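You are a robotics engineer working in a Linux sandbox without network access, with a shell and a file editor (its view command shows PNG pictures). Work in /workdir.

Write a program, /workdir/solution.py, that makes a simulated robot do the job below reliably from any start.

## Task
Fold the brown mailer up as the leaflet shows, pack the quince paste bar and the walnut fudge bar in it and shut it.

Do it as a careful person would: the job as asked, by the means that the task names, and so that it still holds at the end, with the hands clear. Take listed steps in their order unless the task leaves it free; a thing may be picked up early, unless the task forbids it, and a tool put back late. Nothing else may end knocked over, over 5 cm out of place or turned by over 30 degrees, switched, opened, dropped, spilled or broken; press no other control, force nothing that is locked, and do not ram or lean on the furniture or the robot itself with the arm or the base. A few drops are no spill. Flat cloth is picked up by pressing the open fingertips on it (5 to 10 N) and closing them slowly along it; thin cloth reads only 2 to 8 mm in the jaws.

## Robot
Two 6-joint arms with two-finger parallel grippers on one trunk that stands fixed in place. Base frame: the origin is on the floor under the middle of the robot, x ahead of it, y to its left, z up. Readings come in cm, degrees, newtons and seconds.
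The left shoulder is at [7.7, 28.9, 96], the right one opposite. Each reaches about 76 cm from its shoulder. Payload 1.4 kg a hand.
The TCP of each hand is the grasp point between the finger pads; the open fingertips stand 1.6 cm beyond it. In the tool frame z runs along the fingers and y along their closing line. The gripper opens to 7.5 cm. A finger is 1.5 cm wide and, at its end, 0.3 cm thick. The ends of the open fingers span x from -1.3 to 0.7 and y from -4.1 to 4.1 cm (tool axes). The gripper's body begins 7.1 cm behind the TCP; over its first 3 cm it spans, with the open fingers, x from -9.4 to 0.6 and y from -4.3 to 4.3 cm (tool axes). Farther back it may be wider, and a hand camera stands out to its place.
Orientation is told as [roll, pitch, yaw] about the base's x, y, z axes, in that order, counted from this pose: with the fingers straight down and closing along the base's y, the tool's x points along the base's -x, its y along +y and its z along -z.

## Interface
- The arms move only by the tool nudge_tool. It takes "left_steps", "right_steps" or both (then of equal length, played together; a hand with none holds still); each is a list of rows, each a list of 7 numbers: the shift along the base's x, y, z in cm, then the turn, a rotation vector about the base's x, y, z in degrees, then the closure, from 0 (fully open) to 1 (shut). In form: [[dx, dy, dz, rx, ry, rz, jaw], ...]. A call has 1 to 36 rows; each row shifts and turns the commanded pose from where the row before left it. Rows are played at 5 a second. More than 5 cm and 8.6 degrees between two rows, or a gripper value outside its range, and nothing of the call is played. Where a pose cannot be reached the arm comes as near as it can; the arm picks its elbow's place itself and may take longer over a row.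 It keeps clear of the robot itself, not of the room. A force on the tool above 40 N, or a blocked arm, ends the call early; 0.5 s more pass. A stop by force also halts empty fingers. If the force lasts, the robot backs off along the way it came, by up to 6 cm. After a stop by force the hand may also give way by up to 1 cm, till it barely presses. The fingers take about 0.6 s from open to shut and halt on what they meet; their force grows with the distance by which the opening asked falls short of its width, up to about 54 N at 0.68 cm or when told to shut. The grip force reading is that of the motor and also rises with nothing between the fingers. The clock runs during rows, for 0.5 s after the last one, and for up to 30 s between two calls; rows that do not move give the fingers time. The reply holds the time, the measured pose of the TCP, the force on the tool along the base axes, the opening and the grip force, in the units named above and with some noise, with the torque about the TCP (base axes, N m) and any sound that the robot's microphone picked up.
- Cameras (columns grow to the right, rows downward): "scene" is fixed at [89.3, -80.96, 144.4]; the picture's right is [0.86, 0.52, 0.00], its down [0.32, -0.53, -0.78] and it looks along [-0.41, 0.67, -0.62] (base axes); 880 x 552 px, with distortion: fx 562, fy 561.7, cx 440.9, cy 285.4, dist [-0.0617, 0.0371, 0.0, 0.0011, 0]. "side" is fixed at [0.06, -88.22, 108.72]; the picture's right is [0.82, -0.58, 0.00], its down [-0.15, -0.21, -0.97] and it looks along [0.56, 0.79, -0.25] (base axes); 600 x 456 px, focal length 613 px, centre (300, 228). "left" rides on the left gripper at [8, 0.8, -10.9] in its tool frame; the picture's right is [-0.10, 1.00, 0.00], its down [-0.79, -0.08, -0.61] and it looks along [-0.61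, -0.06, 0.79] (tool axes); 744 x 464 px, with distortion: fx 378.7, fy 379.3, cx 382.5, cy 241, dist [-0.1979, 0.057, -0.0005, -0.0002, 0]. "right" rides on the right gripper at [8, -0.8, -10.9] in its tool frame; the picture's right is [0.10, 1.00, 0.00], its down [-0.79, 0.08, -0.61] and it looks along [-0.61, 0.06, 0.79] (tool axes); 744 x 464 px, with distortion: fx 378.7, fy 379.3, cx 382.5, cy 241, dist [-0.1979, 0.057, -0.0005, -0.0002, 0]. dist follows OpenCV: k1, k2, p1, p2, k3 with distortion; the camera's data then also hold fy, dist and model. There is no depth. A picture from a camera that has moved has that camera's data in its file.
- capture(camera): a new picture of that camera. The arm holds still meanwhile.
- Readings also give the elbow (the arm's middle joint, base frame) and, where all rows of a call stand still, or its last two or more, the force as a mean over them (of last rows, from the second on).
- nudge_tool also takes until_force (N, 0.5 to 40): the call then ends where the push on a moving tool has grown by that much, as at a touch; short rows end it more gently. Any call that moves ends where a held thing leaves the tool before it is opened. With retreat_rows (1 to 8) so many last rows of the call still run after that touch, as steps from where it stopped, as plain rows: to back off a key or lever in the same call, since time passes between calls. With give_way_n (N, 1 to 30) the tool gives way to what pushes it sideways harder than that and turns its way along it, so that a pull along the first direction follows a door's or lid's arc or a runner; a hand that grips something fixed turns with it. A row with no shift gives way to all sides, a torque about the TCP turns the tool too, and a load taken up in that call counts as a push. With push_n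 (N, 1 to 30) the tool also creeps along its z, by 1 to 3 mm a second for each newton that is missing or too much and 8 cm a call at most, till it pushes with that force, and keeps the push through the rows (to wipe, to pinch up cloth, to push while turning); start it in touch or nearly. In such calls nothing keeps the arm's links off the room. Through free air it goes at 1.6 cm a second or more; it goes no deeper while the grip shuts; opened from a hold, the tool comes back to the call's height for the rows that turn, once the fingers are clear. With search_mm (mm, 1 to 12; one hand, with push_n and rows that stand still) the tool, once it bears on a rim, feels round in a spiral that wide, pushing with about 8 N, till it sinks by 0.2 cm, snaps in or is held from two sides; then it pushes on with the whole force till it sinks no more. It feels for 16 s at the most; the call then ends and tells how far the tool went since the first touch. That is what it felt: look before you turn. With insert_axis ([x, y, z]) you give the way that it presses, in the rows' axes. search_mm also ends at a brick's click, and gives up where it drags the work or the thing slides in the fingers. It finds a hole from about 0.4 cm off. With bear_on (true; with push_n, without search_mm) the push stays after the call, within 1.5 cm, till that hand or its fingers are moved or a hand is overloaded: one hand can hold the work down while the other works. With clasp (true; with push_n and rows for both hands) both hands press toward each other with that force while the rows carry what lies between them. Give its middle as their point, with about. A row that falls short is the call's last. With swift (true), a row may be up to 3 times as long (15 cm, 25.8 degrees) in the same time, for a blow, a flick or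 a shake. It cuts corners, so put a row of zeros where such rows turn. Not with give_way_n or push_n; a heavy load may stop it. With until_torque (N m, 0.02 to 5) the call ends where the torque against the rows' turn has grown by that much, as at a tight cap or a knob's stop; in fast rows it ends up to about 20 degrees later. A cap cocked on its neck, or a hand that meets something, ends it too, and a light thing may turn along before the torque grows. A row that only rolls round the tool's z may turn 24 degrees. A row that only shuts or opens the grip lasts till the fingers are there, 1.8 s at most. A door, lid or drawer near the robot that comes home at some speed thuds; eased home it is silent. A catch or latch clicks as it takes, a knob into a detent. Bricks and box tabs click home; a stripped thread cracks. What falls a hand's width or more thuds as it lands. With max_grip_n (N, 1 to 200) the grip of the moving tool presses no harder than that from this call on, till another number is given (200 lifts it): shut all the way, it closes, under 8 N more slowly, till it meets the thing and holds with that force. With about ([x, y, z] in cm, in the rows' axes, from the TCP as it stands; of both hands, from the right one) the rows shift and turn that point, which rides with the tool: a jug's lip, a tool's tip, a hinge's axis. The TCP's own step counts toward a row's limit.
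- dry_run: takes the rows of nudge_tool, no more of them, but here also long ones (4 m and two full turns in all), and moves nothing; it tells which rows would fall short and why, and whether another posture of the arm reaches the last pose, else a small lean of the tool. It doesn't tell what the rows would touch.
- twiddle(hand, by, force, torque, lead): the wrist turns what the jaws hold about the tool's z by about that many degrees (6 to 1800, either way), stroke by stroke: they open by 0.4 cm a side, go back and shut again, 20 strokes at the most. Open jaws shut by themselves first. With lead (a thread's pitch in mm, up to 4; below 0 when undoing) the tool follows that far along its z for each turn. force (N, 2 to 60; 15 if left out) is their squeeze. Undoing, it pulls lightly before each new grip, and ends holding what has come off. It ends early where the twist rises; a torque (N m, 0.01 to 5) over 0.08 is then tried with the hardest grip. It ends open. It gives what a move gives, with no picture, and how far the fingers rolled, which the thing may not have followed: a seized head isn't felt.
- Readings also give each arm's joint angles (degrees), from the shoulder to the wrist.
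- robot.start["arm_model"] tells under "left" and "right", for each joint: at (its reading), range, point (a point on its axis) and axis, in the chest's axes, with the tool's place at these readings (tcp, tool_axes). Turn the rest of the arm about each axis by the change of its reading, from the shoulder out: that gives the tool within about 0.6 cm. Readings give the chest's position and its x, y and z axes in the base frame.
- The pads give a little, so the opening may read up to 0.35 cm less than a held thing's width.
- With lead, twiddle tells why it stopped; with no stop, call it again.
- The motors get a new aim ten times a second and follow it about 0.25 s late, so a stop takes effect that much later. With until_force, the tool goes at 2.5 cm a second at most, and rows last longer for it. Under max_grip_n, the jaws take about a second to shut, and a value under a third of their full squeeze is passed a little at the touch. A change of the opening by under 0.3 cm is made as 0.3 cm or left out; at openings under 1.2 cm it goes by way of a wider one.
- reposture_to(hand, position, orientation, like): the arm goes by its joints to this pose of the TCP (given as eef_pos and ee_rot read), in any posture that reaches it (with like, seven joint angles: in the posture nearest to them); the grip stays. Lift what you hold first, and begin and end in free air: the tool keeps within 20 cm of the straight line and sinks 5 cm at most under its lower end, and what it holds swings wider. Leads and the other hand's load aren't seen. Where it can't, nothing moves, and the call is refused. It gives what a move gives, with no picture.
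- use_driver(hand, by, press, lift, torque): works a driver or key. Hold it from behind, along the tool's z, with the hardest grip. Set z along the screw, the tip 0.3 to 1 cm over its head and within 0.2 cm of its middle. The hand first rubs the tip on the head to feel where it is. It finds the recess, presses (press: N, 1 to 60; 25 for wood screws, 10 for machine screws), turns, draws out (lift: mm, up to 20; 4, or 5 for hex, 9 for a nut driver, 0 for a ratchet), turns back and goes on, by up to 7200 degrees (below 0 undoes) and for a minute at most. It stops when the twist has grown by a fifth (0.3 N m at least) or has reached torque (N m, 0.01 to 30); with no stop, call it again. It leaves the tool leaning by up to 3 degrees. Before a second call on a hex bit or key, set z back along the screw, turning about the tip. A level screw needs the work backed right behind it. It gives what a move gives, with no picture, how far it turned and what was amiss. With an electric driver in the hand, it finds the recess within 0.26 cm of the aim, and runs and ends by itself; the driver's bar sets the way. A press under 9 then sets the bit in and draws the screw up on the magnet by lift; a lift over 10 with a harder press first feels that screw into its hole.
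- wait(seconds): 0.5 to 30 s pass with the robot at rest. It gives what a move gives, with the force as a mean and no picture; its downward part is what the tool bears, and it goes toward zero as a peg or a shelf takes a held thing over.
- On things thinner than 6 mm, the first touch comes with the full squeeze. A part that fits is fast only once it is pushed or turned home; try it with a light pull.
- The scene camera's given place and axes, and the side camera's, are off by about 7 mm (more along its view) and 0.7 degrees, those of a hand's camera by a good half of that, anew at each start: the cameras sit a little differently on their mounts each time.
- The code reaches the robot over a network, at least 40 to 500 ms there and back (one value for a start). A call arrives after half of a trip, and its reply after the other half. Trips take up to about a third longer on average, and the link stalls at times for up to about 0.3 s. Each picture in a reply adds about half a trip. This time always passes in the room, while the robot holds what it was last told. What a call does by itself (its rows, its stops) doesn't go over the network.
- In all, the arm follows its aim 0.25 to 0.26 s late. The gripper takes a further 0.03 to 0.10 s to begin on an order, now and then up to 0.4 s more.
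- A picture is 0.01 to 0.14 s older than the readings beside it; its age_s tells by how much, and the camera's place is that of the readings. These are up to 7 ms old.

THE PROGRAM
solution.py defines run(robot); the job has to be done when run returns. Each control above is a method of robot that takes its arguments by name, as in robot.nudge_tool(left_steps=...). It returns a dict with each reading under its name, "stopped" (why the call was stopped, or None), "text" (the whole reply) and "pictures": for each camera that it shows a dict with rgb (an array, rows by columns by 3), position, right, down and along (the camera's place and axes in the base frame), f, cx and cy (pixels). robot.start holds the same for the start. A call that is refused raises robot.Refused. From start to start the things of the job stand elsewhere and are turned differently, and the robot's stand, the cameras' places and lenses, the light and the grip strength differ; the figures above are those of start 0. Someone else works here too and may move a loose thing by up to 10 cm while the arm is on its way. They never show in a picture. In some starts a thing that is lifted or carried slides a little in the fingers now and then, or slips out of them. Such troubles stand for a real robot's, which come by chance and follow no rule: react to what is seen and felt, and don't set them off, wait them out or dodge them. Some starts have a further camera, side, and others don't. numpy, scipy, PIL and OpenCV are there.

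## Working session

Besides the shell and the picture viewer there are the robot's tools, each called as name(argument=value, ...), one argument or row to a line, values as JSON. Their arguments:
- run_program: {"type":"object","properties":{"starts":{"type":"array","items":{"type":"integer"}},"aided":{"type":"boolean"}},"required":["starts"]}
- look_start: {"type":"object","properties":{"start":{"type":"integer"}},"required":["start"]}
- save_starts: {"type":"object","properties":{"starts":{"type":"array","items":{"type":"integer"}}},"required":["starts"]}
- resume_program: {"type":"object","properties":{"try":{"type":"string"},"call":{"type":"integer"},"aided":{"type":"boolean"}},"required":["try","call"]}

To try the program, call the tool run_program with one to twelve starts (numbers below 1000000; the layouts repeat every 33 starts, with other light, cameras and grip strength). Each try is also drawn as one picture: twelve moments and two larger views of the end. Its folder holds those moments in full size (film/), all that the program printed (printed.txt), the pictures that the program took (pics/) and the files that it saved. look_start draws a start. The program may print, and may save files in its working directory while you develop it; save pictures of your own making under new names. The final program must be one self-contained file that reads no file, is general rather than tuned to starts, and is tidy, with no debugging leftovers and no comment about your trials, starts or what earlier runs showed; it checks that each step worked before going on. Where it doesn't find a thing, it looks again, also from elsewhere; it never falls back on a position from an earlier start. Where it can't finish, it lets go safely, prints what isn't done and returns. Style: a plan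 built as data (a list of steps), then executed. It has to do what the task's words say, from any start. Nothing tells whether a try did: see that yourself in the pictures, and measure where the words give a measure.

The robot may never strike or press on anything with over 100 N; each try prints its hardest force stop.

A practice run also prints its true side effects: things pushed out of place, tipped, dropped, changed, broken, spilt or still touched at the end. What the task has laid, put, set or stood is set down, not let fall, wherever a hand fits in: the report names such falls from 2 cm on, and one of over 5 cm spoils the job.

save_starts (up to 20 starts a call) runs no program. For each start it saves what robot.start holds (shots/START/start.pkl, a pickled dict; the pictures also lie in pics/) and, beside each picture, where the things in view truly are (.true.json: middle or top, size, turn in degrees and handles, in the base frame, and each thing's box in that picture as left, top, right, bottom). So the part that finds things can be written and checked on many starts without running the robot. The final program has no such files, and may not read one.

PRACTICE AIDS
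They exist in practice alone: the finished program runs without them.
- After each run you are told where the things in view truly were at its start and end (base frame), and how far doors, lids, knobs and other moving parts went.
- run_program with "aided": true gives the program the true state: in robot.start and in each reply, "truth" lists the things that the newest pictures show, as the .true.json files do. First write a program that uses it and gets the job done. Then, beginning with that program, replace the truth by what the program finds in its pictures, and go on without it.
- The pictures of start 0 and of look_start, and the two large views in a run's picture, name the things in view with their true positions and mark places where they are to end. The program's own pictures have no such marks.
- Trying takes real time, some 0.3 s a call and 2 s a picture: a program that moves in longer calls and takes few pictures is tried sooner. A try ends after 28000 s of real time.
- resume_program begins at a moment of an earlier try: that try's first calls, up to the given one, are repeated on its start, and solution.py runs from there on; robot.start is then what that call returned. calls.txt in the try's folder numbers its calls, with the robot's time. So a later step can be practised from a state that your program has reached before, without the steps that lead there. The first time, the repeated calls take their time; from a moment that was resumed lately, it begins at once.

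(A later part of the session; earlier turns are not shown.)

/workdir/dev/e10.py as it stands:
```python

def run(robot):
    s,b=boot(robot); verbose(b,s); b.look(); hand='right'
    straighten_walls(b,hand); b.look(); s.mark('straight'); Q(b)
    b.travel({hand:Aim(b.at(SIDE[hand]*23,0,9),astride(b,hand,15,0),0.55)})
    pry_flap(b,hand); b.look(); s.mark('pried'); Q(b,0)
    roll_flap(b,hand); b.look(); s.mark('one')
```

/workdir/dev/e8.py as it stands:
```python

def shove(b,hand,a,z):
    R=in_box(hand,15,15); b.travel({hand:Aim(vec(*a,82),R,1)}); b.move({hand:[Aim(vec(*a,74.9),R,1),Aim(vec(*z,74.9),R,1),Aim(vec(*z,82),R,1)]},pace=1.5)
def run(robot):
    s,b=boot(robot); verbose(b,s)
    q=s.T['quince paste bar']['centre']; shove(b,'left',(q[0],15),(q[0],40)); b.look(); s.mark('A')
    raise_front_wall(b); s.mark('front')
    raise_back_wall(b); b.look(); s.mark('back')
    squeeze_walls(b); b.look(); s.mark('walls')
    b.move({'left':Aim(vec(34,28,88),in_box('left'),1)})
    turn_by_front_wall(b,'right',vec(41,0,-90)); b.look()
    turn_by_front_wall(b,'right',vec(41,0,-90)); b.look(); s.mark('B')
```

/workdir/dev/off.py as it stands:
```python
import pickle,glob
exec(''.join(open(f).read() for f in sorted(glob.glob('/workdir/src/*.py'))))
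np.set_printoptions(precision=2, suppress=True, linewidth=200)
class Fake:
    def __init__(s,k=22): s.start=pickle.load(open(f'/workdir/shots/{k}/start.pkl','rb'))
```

resume_program(
  try="036_start22",
  call=172,
  aided=true,
)

```text
start 22: the program crashed; ended at 422 s after 29 calls; force stops 0; side effects: sweets box is still touched; sweets box right side is still touched; sweets box right inner is still touched; picture: runs/037_start22/film.png
truly, at the start (base frame, cm): brown mailer middle [42.1, -17.7, 74.1], turned 6.0 degrees; quince paste bar middle [35.1, 20.1, 74.9], turned -131.0 degrees; brown mailer inside top [42.0, -17.3, 74.3], turned 6.0 degrees; walnut fudge bar middle [43.0, -50.0, 74.8], turned -104.0 degrees; brown mailer left lid wing middle [30.0, -1.5, 74.1], turned to 0.0 degrees (shut 90.0, open 0.0); brown mailer tuck flap middle [39.6, 7.6, 74.1], turned to -0.0 degrees (shut 90.0, open 0.0); brown mailer left back ear middle [29.8, -10.3, 74.1], turned to 0.0 degrees (shut 90.0, open 0.0); brown mailer lid middle [40.4, -0.5, 74.1], turned to -0.0 degrees (shut 90.0, open 0.0); brown mailer back wall middle [41.2, -9.0, 74.1], turned to -0.0 degrees (shut 90.0, open 0.0); brown mailer left outer wall middle [29.7, -18.9, 74.1], turned to -0.0 degrees (shut 90.0, open 0.0); brown mailer left wall top middle [26.4, -19.2, 74.1], turned to -0.0 degrees (shut 90.0, open 0.0); brown mailer left inner wall middle [23.1, -19.6, 74.1], turned to -0.0 degrees (shut 90.0, open 0.0); brown mailer right lid wing middle [50.8, 0.5, 74.1], turned to 0.0 degrees (shut 90.0, open 0.0); brown mailer right back ear middle [52.7, -8.1, 74.1], turned to 0.0 degrees (shut 90.0, open 0.0); brown mailer left front ear middle [31.5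, -27.3, 74.1], turned to -0.0 degrees (shut 90.0, open 0.0); brown mailer front wall middle [42.9, -26.3, 74.1], turned to 0.0 degrees (shut 90.0, open 0.0)
truly, at the end (base frame, cm): brown mailer middle [41.5, -0.1, 74.1], turned -89.0 degrees; quince paste bar middle [33.9, 42.3, 74.9], turned -144.0 degrees; brown mailer inside top [41.9, -0.1, 74.3], turned -89.0 degrees; walnut fudge bar middle [43.0, -50.0, 74.8], turned -104.0 degrees; brown mailer right inner wall middle [41.6, -7.2, 77.6], turned to 51.1 degrees (shut 90.0, open 0.0); brown mailer right wall top middle [41.6, -9.0, 80.2], turned to 98.1 degrees (shut 90.0, open 0.0); brown mailer right outer wall middle [41.6, -9.4, 77.2], turned to 90.3 degrees (shut 90.0, open 0.0); brown mailer right front ear middle [38.2, -9.1, 77.2], turned to 89.8 degrees (shut 90.0, open 0.0); brown mailer right back ear middle [45.0, -9.0, 77.2], turned to 89.8 degrees (shut 90.0, open 0.0); brown mailer front wall middle [35.6, -0.2, 77.2], turned to 85.9 degrees (shut 90.0, open 0.0); brown mailer back wall middle [47.3, 0.0, 77.2], turned to 85.9 degrees (shut 90.0, open 0.0); brown mailer left front ear middle [37.9, 9.1, 77.2], turned to 85.6 degrees (shut 90.0, open 0.0); brown mailer left back ear middle [44.7, 9.3, 77.2], turned to 82.2 degrees (shut 90.0, open 0.0); brown mailer left outer wall middle [41.2, 12.3, 74.2], turned to 0.1 degrees (shut 90.0, open 0.0); brown mailer right lid wing middle [48.9, -10.4, 85.7], turned to 0.6 degrees (shut 90.0, open 0.0); brown mailer lid middle [48.8, 0.1, 85.6], turned to -8.6 degrees (shut 90.0, open 0.0)
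truly, parts that move: brown mailer left lid wing turns from 90 (shut) to 0 (open) degrees: 0 at the start, -0.1 to 0.1 on the way, -0.1 at the end; brown mailer tuck flap turns from 90 (shut) to 0 (open) degrees: -0 at the start, -0 to 13.2 on the way, 10.4 at the end; brown mailer left back ear turns from 90 (shut) to 0 (open) degrees: 0 at the start, -49.2 to 150 on the way, 82.2 at the end; brown mailer lid turns from 90 (shut) to 0 (open) degrees: -0 at the start, -23.6 to 1 on the way, -8.6 at the end; brown mailer back wall turns from 90 (shut) to 0 (open) degrees: -0 at the start, -0 to 153.5 on the way, 85.9 at the end; brown mailer left outer wall turns from 90 (shut) to 0 (open) degrees: -0 at the start, -0 to 0.2 on the way, 0.1 at the end; brown mailer left wall top turns from 90 (shut) to 0 (open) degrees: -0 at the start, -0 to -0 on the way, -0 at the end; brown mailer left inner wall turns from 90 (shut) to 0 (open) degrees: -0 at the start, -0 to -0 on the way, -0 at the end
Lbear=82 Lfear=86 lid=-9 Rbear=82 Rfear=87
MARK straight 181 t378
look M(41.3,0.1,74.1 y-89 t0) bwall=90 fwall=86 Lbear=82 Lfear=86 lid=-9 Rbear=82 Rfear=87 Rin=6
MARK pried 191 t398
193 r(19.6 -1.0 3.8)e(0.0 -0.0 -0.2)F(2 1 -1) Rin=16 Rout=11 Rtop=9
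194 r(16.6 -0.9 7.8)e(-0.1 0.1 -0.0)F(1 1 -1) bwall=88 Rout=36
195 r(12.7 -1.0 10.0)e(-0.1 -0.0 0.1)F(1 2 -1) bwall=86 Rbear=85 Rout=62
196 r(8.7 -1.2 9.6)e(0.2 -0.2 -0.4)F(2 1 -1) Rbear=90 Rfear=90 Rin=14 Rout=90
197 r(6.2 -1.1 8.0)e(0.7 -0.1 -0.3)F(3 -1 0) Rin=23 Rtop=51
198 r(4.3 -0.9 6.9)e(-0.1 0.1 0.3)F(4 -1 1) Rtop=71
199 r(4.5 -0.8 5.3)e(-0.2 0.2 0.4)F(3 -1 3) Rtop=90
  EXTRA 200 {'the right forearm leant on something, up to 8 N': ''} None
200 r(5.3 -0.6 5.0)e(-0.2 0.4 1.4)F(4 -1 5) Rtop=97
  EXTRA 201 {'the right forearm leant on something, up to 11 N': '', 'stopped in row 6 (right hand)': 'the held thing left the tool; the commanded pose is now the measured one'} stopped in row 6 (right hand): the held thing left the tool; the commanded pose is now the measured one
Traceback (most recent call last):
  File "solution.py", line 1106, in run
    roll_flap(b,hand); b.look(); s.mark('one')
    ~~~~~~~~~^^^^^^^^
  File "solution.py", line 984, in roll_flap
    body.trace({hand: aims})
    ~~~~~~~~~~^^^^^^^^^^^^^^
  File "solution.py", line 1080, in tr
    want[:]=[dict(zip(routes,x)) for x in zip(*routes.values())]; trace(routes,*a,**k)
                                                                  ~~~~~^^^^^^^^^^^^^^^
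  File "solution.py", line 632, in trace
    self.move({hand: aim.moved(leads[hand], aim.force) for hand, aim in zip(routes, aims)}, pace, rest)
    ~~~~~~~~~^^^^^^^^^^^^^^^^^^^^^^^^^^^^^^^^^^^^^^^^^^^^^^^^^^^^^^^^^^^^^^^^^^^^^^^^^^^^^^^^^^^^^^^^^^
  File "solution.py", line 1083, in mv
    move(routes,*a,**k); o=[]; W=want.pop(0) if want else None
    ~~~~^^^^^^^^^^^^^^^
  File "solution.py", line 602, in move
    self.play(arms, commands + commands[-1:] * rest, **options)
    ~~~~~~~~~^^^^^^^^^^^^^^^^^^^^^^^^^^^^^^^^^^^^^^^^^^^^^^^^^^
  File "solution.py", line 626, in play
    raise Trouble(f"the move was cut short ({fault})")
<run_path>.Trouble: the move was cut short (stopped in row 6 (right hand): the held thing left the tool; the commanded pose is now the measured one)
```

```bash
cd /workdir && head -12 runs/037_start22/printed.txt | cut -c1-190; python3 - <<'EOF'
import cv2,glob,numpy as np
f=sorted(glob.glob('/workdir/runs/037_start22/film/*.png'))[-1]
a=cv2.imread(f); print(a.shape); g=cv2.imread('/workdir/runs/037_start22/film.png')
k=a.shape[1]/880
a=cv2.resize(a[int(40*k):int(330*k),int(290*k):int(610*k)],(700,634),interpolation=cv2.INTER_CUBIC)
cv2.imwrite('/workdir/view/s.jpg',np.hstack([a,cv2.resize(g[600:,640:],(1014,634))]))
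EOF
```

```text
look M(41.2,0.0,74.1 y-90 t0) bwall=81 fwall=79 Lbear=82 Lfear=86 lid=-9 Rbear=82 Rfear=87
174  bwall=81 fwall=79 Lbear=82 Lfear=86 lid=-9 Rbear=82 Rfear=87 M(41.2,0.0,74.1 y-90 t0)
175 r(7.5 -6.2 3.2)e(0.0 -0.0 -0.0)F(1 -7 4) fwall=92
176  fwall=86
179 r(7.8 6.5 2.3)e(0.0 -0.0 -0.5)F(1 5 -2) bwall=92 Rwing=2
look M(41.2,0.0,74.1 y-90 t0) bwall=91 fwall=86 Lbear=82 Lfear=86 lid=-9 Rbear=82 Rfear=87
MARK straight 181 t378
look M(41.3,0.1,74.1 y-89 t0) bwall=90 fwall=86 Lbear=82 Lfear=86 lid=-9 Rbear=82 Rfear=87 Rin=6
MARK pried 191 t398
193 r(19.6 -1.0 3.8)e(0.0 -0.0 -0.2)F(2 1 -1) Rin=16 Rout=11 Rtop=9
194 r(16.6 -0.9 7.8)e(-0.1 0.1 -0.0)F(1 1 -1) bwall=88 Rout=36
195 r(12.7 -1.0 10.0)e(-0.1 -0.0 0.1)F(1 2 -1) bwall=86 Rbear=85 Rout=62
(400, 640, 3)
```

View /workdir/view/s.jpg

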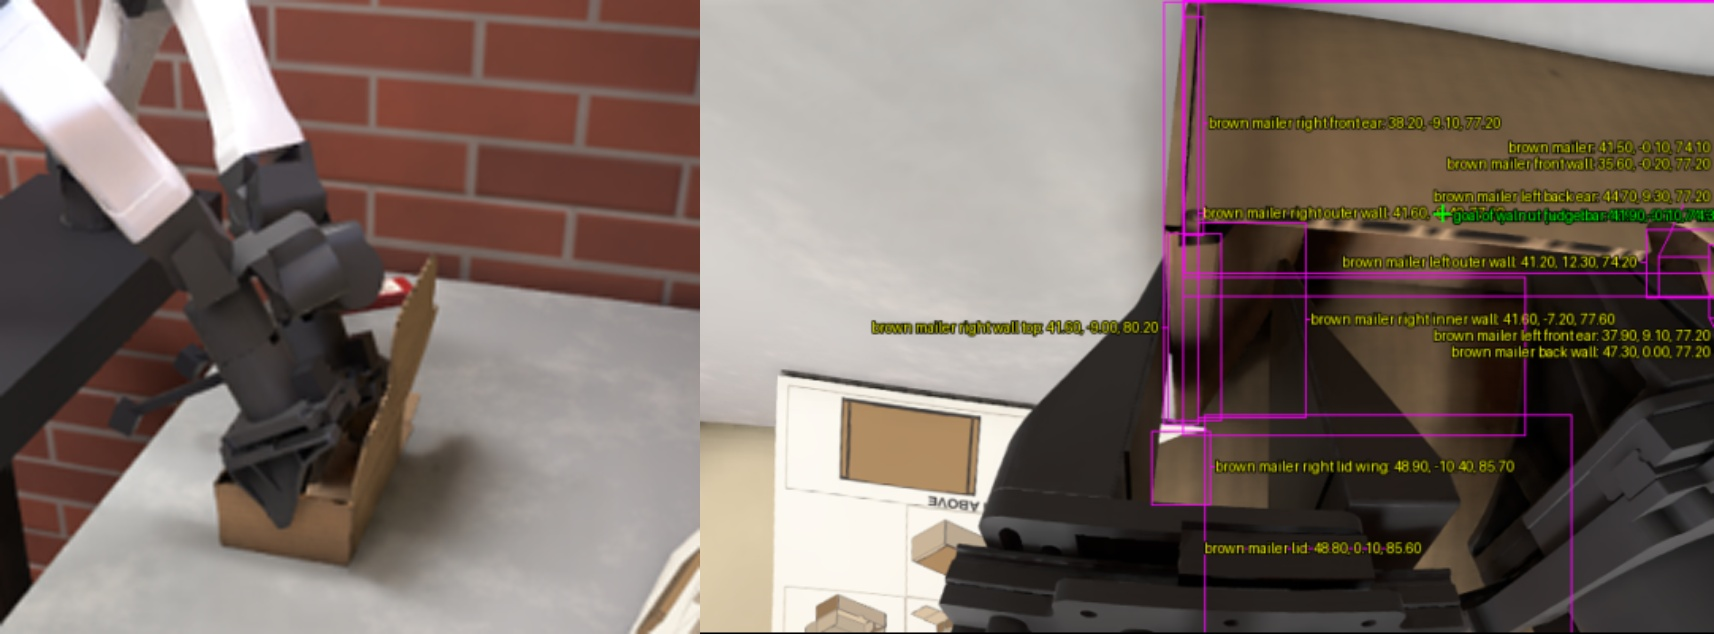

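```bash
cd /workdir; wc -l src/*.py dev/h.py dev/e10.py dev/e8.py dev/clr.py
```

```text
   79 src/10_base.py
   79 src/20_mailer.py
  128 src/30_arm.py
  249 src/40_sight.py
  138 src/50_body.py
  317 src/60_skills.py
  107 dev/h.py
    7 dev/e10.py
   12 dev/e8.py
   42 dev/clr.py
 1158 total
```

```bash
cd /workdir; cat src/10_base.py src/20_mailer.py src/30_arm.py
```

```text
"""Fold the brown mailer, pack the two bars in it and shut it.

Lengths are in cm, angles in degrees, forces in N. The mailer's own axes are u (to its right), v (toward its lid)
and z (up from the table). A filter fits a hinged model of the mailer to its outline in the pictures and learns
the errors of the arms and cameras along with it. PLAN, at the end, lists the steps and the check on each.
"""
from dataclasses import dataclass, field, replace

import cv2
import numpy as np
from scipy.ndimage import map_coordinates
from scipy.spatial.transform import Rotation

TABLE = 74.0
HANDS = ("left", "right")
SIDE = {"left": -1, "right": 1}
OTHER = {"left": "right", "right": "left"}
UP = np.array([0.0, 0.0, 1.0])


class Trouble(Exception):
    """A step did not go as it should."""


# ---------------------------------------------------------------- geometry

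def vec(*values):
    return np.array(values, float)


def unit(vector):
    return vector / (np.linalg.norm(vector, axis=-1, keepdims=True) + 1e-12)


def sin(degrees):
    return np.sin(np.radians(degrees))


def cos(degrees):
    return np.cos(np.radians(degrees))


def turn(vector):
    return cv2.Rodrigues(np.radians(np.asarray(vector, float)))[0]


def turn_between(first, second):
    return Rotation.from_matrix(second @ first.T).as_rotvec(degrees=True)


def pose(position, axes):
    matrix = np.eye(4)
    matrix[:3, :3], matrix[:3, 3] = axes, position
    return matrix


def swing(pivot, vector):
    """The motion that turns about a point."""
    axes = turn(vector)
    return pose(pivot - axes @ pivot, axes)


def shifted(error):
    """The motion by a shift and a turn, given as six numbers."""
    return pose(error[:3], turn(error[3:6]))


def carry(matrix, points):
    return np.asarray(points, float) @ matrix[:3, :3].T + matrix[:3, 3]


def squared(axes):
    left, _, right = np.linalg.svd(np.asarray(axes, float))
    return left @ right


def wrap(degrees):
    return (degrees + 180) % 360 - 180


# ---------------------------------------------------------------- the mailer

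BOARD = 0.3
CREASE_STIFFNESS = 0.028        # N cm per degree, for each cm of crease


def both_halves(half):
    return half + [(-u, v) for u, v in reversed(half)]


@dataclass
class Panel:
    """A piece of the flat blank, hinged to its parent along u or v; `out` points away from the hinge."""
    parent: str
    hinge: float
    out: tuple
    corners: list

    def __post_init__(self):
        self.out = vec(*self.out, 0)
        self.axis = np.cross(self.out, UP)
        self.pivot = self.out * self.hinge + UP * BOARD / 2
        corners = np.array([(u, v, BOARD / 2) for u, v in self.corners])
        if np.cross(corners, np.roll(corners, -1, 0))[:, 2].sum() < 0:
            corners = corners[::-1]
        outward = corners @ self.out
        self.reach = outward.max() - self.hinge
        self.stiffness = CREASE_STIFFNESS * np.ptp(corners[outward < outward.min() + 0.01] @ self.axis)
        rim, along = [], []
        for a, b in zip(corners, np.roll(corners, -1, 0)):
            count = max(1, round(np.linalg.norm(b - a) / 0.45))
            rim += [a + (b - a) * (i + 0.5) / count for i in range(count)]
            along += [unit(b - a)] * count
        self.rim, self.along = np.array(rim), np.array(along)


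def blank():
    panels = {
        "floor": Panel(None, 0, (0, 1), both_halves([(9.32, -5.65), (9.32, 5.65)])),
        "front wall": Panel("floor", 5.65, (0, -1), both_halves(
            [(0.3, -10.75), (0.85, -11.15), (1.07, -11.78), (9, -11.78), (9, -5.65)])),
        "back wall": Panel("floor", 5.65, (0, 1), both_halves([(9, 5.65), (9, 11.76)])),
        "lid": Panel("back wall", 11.76, (0, 1), both_halves([(8.22, 11.76), (8.22, 22.7)])),
        "tuck flap": Panel("lid", 22.7, (0, 1), both_halves(
            [(7.72, 22.7), (7.72, 26.2), (7.44, 27.2), (6.7, 27.93), (5.72, 28.22)])),
    }
    ear = [(9, 5.97), (13.9, 5.97), (14.2, 6.25), (14.2, 10.03), (11.75, 11.39), (9, 11.59)]
    inner = [(16.1, 5.39), (22, 5.1), (22, 4.05), (22.27, 3.85), (22.27, 2.1), (22, 1.9)]
    wing = [(8.22, 12), (9.4, 12.36), (10.6, 13.1), (12.05, 14.72), (13.38, 16.75), (13.38, 20.3), (8.22, 22.1)]
    for side, s in SIDE.items():
        for name, parent, hinge, corners in (
                ("front ear", "front wall", 9, [(u, -v) for u, v in ear]),
                ("back ear", "back wall", 9, ear),
                ("outer wall", "floor", 9.32, [(9.32, -5.8), (15.42, -5.8), (15.42, 5.8), (9.32, 5.8)]),
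                ("wall top", f"{side} outer wall", 15.42, [(15.42, -5.42), (16.1, -5.4), (16.1, 5.4), (15.42, 5.42)]),
                ("inner wall", f"{side} wall top", 16.1, inner + [(u, -v) for u, v in reversed(inner)]),
                ("wing", "lid", 8.22, wing)):
            panels[f"{side} {name}"] = Panel(parent, hinge, (s, 0), [(s * u, v) for u, v in corners])
    return panels


PANELS = blank()
CREASES = list(PANELS)[1:]


def panel_poses(place, angles):
    """Where each panel is carried to, for the mailer at (x, y, yaw) with these crease angles."""
    poses = {"floor": pose((place[0], place[1], TABLE), turn(UP * place[2]))}
    for name, angle in zip(CREASES, angles):
        panel = PANELS[name]
        poses[name] = poses[panel.parent] @ swing(panel.pivot, panel.axis * angle)
    return poses


def hangs_on(name):
    """The creases between the floor and this panel."""
    return [] if name == "floor" else [name] + hangs_on(PANELS[name].parent)


# ---------------------------------------------------------------- the arms

TIP = vec(0, 0, 1.6)
FULL_OPENING = 7.5
FINGERS_DOWN = np.diag([-1.0, 1.0, -1.0])
JOINTS = [0, 1, 3, 4, 5, 6]
STIFFNESS = vec(80, 80, 80, 10, 10, 10)             # N m per radian
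STRENGTH = vec(11.5, 11.5, 11.5, 2.8, 2.8, 2.8)     # N m
FLEX = 0.07                                         # the links' share in a joint's give, which its reading misses
FRICTION = vec(0.25, 0.6, 0.55, 0.5, 0.35, 0.3)     # degrees by which a joint trails its command
# An arm's flaws: joint offsets, its foot's shift and turn, its camera's shift and turn.
FLAW_SPREAD = vec(1.5, 1.5, 1.5, 3, 3, 3, 1, 0.7, 0.5, 0.4, 0.4, 0.4, 0.3, 0.3, 0.3, 0.4, 0.4, 0.4)


def hand_parts(opening):
    """The hand as convex parts, each given by its corners in the tool's axes."""
    def block(xs, ys, zs):
        return np.array([(x, y, z) for x in xs for y in ys for z in zs], float)
    blade = [(0.7, 0, 1.6), (0.7, 0.3, 1.6), (-0.7, 0, 1.6), (-0.7, 0.3, 1.6), (-4.5, 0, -2), (-4.5, 1.2, -2)]
    finger = np.vstack([blade, block((0.9, -9), (0, 2.5), (-4.7, -6.5))]) + (0, opening / 2, 0)
    return [finger, finger * (1, -1, 1), block((0.9, -9.4), (-4.5, 4.5), (-6, -9)),
            block((-1.3, -7.3), (-3, 3), (-9, -24))]


class Arm:
    """One arm: its kinematics, its last readings and its last command."""

    def __init__(self, name, start):
        model, chest = start["arm_model"][name], np.array(start["chest position"])
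        self.name = name
        self.zero = np.array(model["at"])[JOINTS]
        self.limits = np.array(model["range"])[JOINTS].T
        self.points = np.array(model["point"])[JOINTS] + chest
        self.axes = unit(np.array(model["axis"])[JOINTS])
        self.tool = pose(np.array(model["tcp"]) + chest, squared(np.array(model["tool_axes"]).T))
        self.flaws, self.asked = np.zeros(len(FLAW_SPREAD)), np.array(start[f"{name}_joint angles"])[JOINTS]
        self.read(start)
        self.jaw = round(1 - self.opening / FULL_OPENING, 2)
        self.take_as_commanded()

    def read(self, reply):
        tilt = Rotation.from_euler("xyz", reply[f"{self.name}_ee_rot"], degrees=True).as_matrix()
        joints = np.array(reply[f"{self.name}_joint angles"])[JOINTS]
        self.joints = joints - FLEX * (self.asked - joints)
        self.flex = self.chain(self.joints)[0] @ np.linalg.inv(self.chain(joints)[0])
        self.reading = self.flex @ pose(reply[f"{self.name}_eef_pos"], tilt @ FINGERS_DOWN)
        self.opening = reply[f"{self.name}_width"]
        self.force = np.array(reply[f"{self.name}_ft_force"])

    def take_as_commanded(self):
        self.command, self.goal, self.asked, self.lead = self.reading, self.joints, self.joints, np.zeros(6)
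        self.aim = Aim(self.tip(), self.true_pose()[:3, :3], self.jaw)

    def chain(self, joints):
        """The tool's pose, and a point on each joint's axis with that axis."""
        motion, points, axes = np.eye(4), [], []
        for point, axis, angle in zip(self.points, self.axes, joints - self.zero):
            points.append(motion[:3, :3] @ point + motion[:3, 3])
            axes.append(motion[:3, :3] @ axis)
            motion = motion @ swing(point, axis * angle)
        return motion @ self.tool, np.array(points), np.array(axes)

    def foot(self, flaws):
        return pose(flaws[6:9], np.eye(3)) @ swing(self.points[0], flaws[9:12])

    def correction(self, joints, flaws):
        """The motion from where the tool is read to where it is."""
        return self.foot(flaws) @ self.chain(joints + flaws[:6])[0] @ np.linalg.inv(self.chain(joints)[0])

    def true_pose(self):
        return self.correction(self.joints, self.flaws) @ self.reading

    def tip(self, at=TIP):
        return carry(self.true_pose(), at)

    def solve(self, target, joints):
        """The joint readings that bring the tool truly to a pose, and by how far they miss it."""
        target = np.linalg.inv(self.foot(self.flaws)) @ target
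        for _ in range(40):
            tool, points, axes = self.chain(joints + self.flaws[:6])
            gap = np.r_[target[:3, 3] - tool[:3, 3], 20 * np.radians(turn_between(tool[:3, :3], target[:3, :3]))]
            if np.linalg.norm(gap) < 0.005:
                break
            slope = np.vstack([np.cross(axes, tool[:3, 3] - points).T, 20 * axes.T])
            step = np.degrees(np.linalg.solve(slope.T @ slope + 0.5 * np.eye(6), slope.T @ gap))
            joints = np.clip(joints + step * min(1, 20 / abs(step).max()), self.limits[0] + 1, self.limits[1] - 1)
        return joints, np.linalg.norm(gap)

    def posture(self, aim):
        """Like solve, but from the middle of the wrist's range."""
        return self.solve(aim.pose(), np.r_[self.goal[:3], 0, 90, 0])

    def command_for(self, aim):
        """The joint angles to ask for, to take the arm on to an aim: they lead it by its friction and give."""
        goal, miss = self.solve(aim.pose(), self.goal)
        if miss > 0.5:
            raise Trouble(f"the {self.name} hand cannot reach {np.round(aim.point, 1)}")
        self.lead = np.clip(self.lead + 2 * (goal - self.goal), -FRICTION, FRICTION)
        self.goal = goal
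        tool, points, axes = self.chain(goal)
        torque = np.cross(axes, carry(tool, aim.at) - points) @ aim.force / 100
        torque /= max(1, abs(torque / STRENGTH).max())
        return goal + self.lead + (1 + FLEX) * np.degrees(torque / STIFFNESS)


@dataclass
class Aim:
    """Where a point of the tool is to be, how the tool stands, the jaws' closure and the push at that point."""
    point: np.ndarray
    axes: np.ndarray
    jaw: float
    force: np.ndarray = field(default_factory=lambda: np.zeros(3))
    at: np.ndarray = field(default_factory=TIP.copy)

    def pose(self):
        return pose(self.point - self.axes @ self.at, self.axes)

    def toward(self, other, share):
        def mix(a, b):
            return a + (b - a) * share
        return Aim(mix(carry(self.pose(), other.at), other.point),
                   turn(turn_between(self.axes, other.axes) * share) @ self.axes,
                   mix(self.jaw, other.jaw), mix(self.force, other.force), other.at)

    def moved(self, shift, force=(0, 0, 0)):
        return replace(self, point=self.point + shift, force=vec(*force))
```

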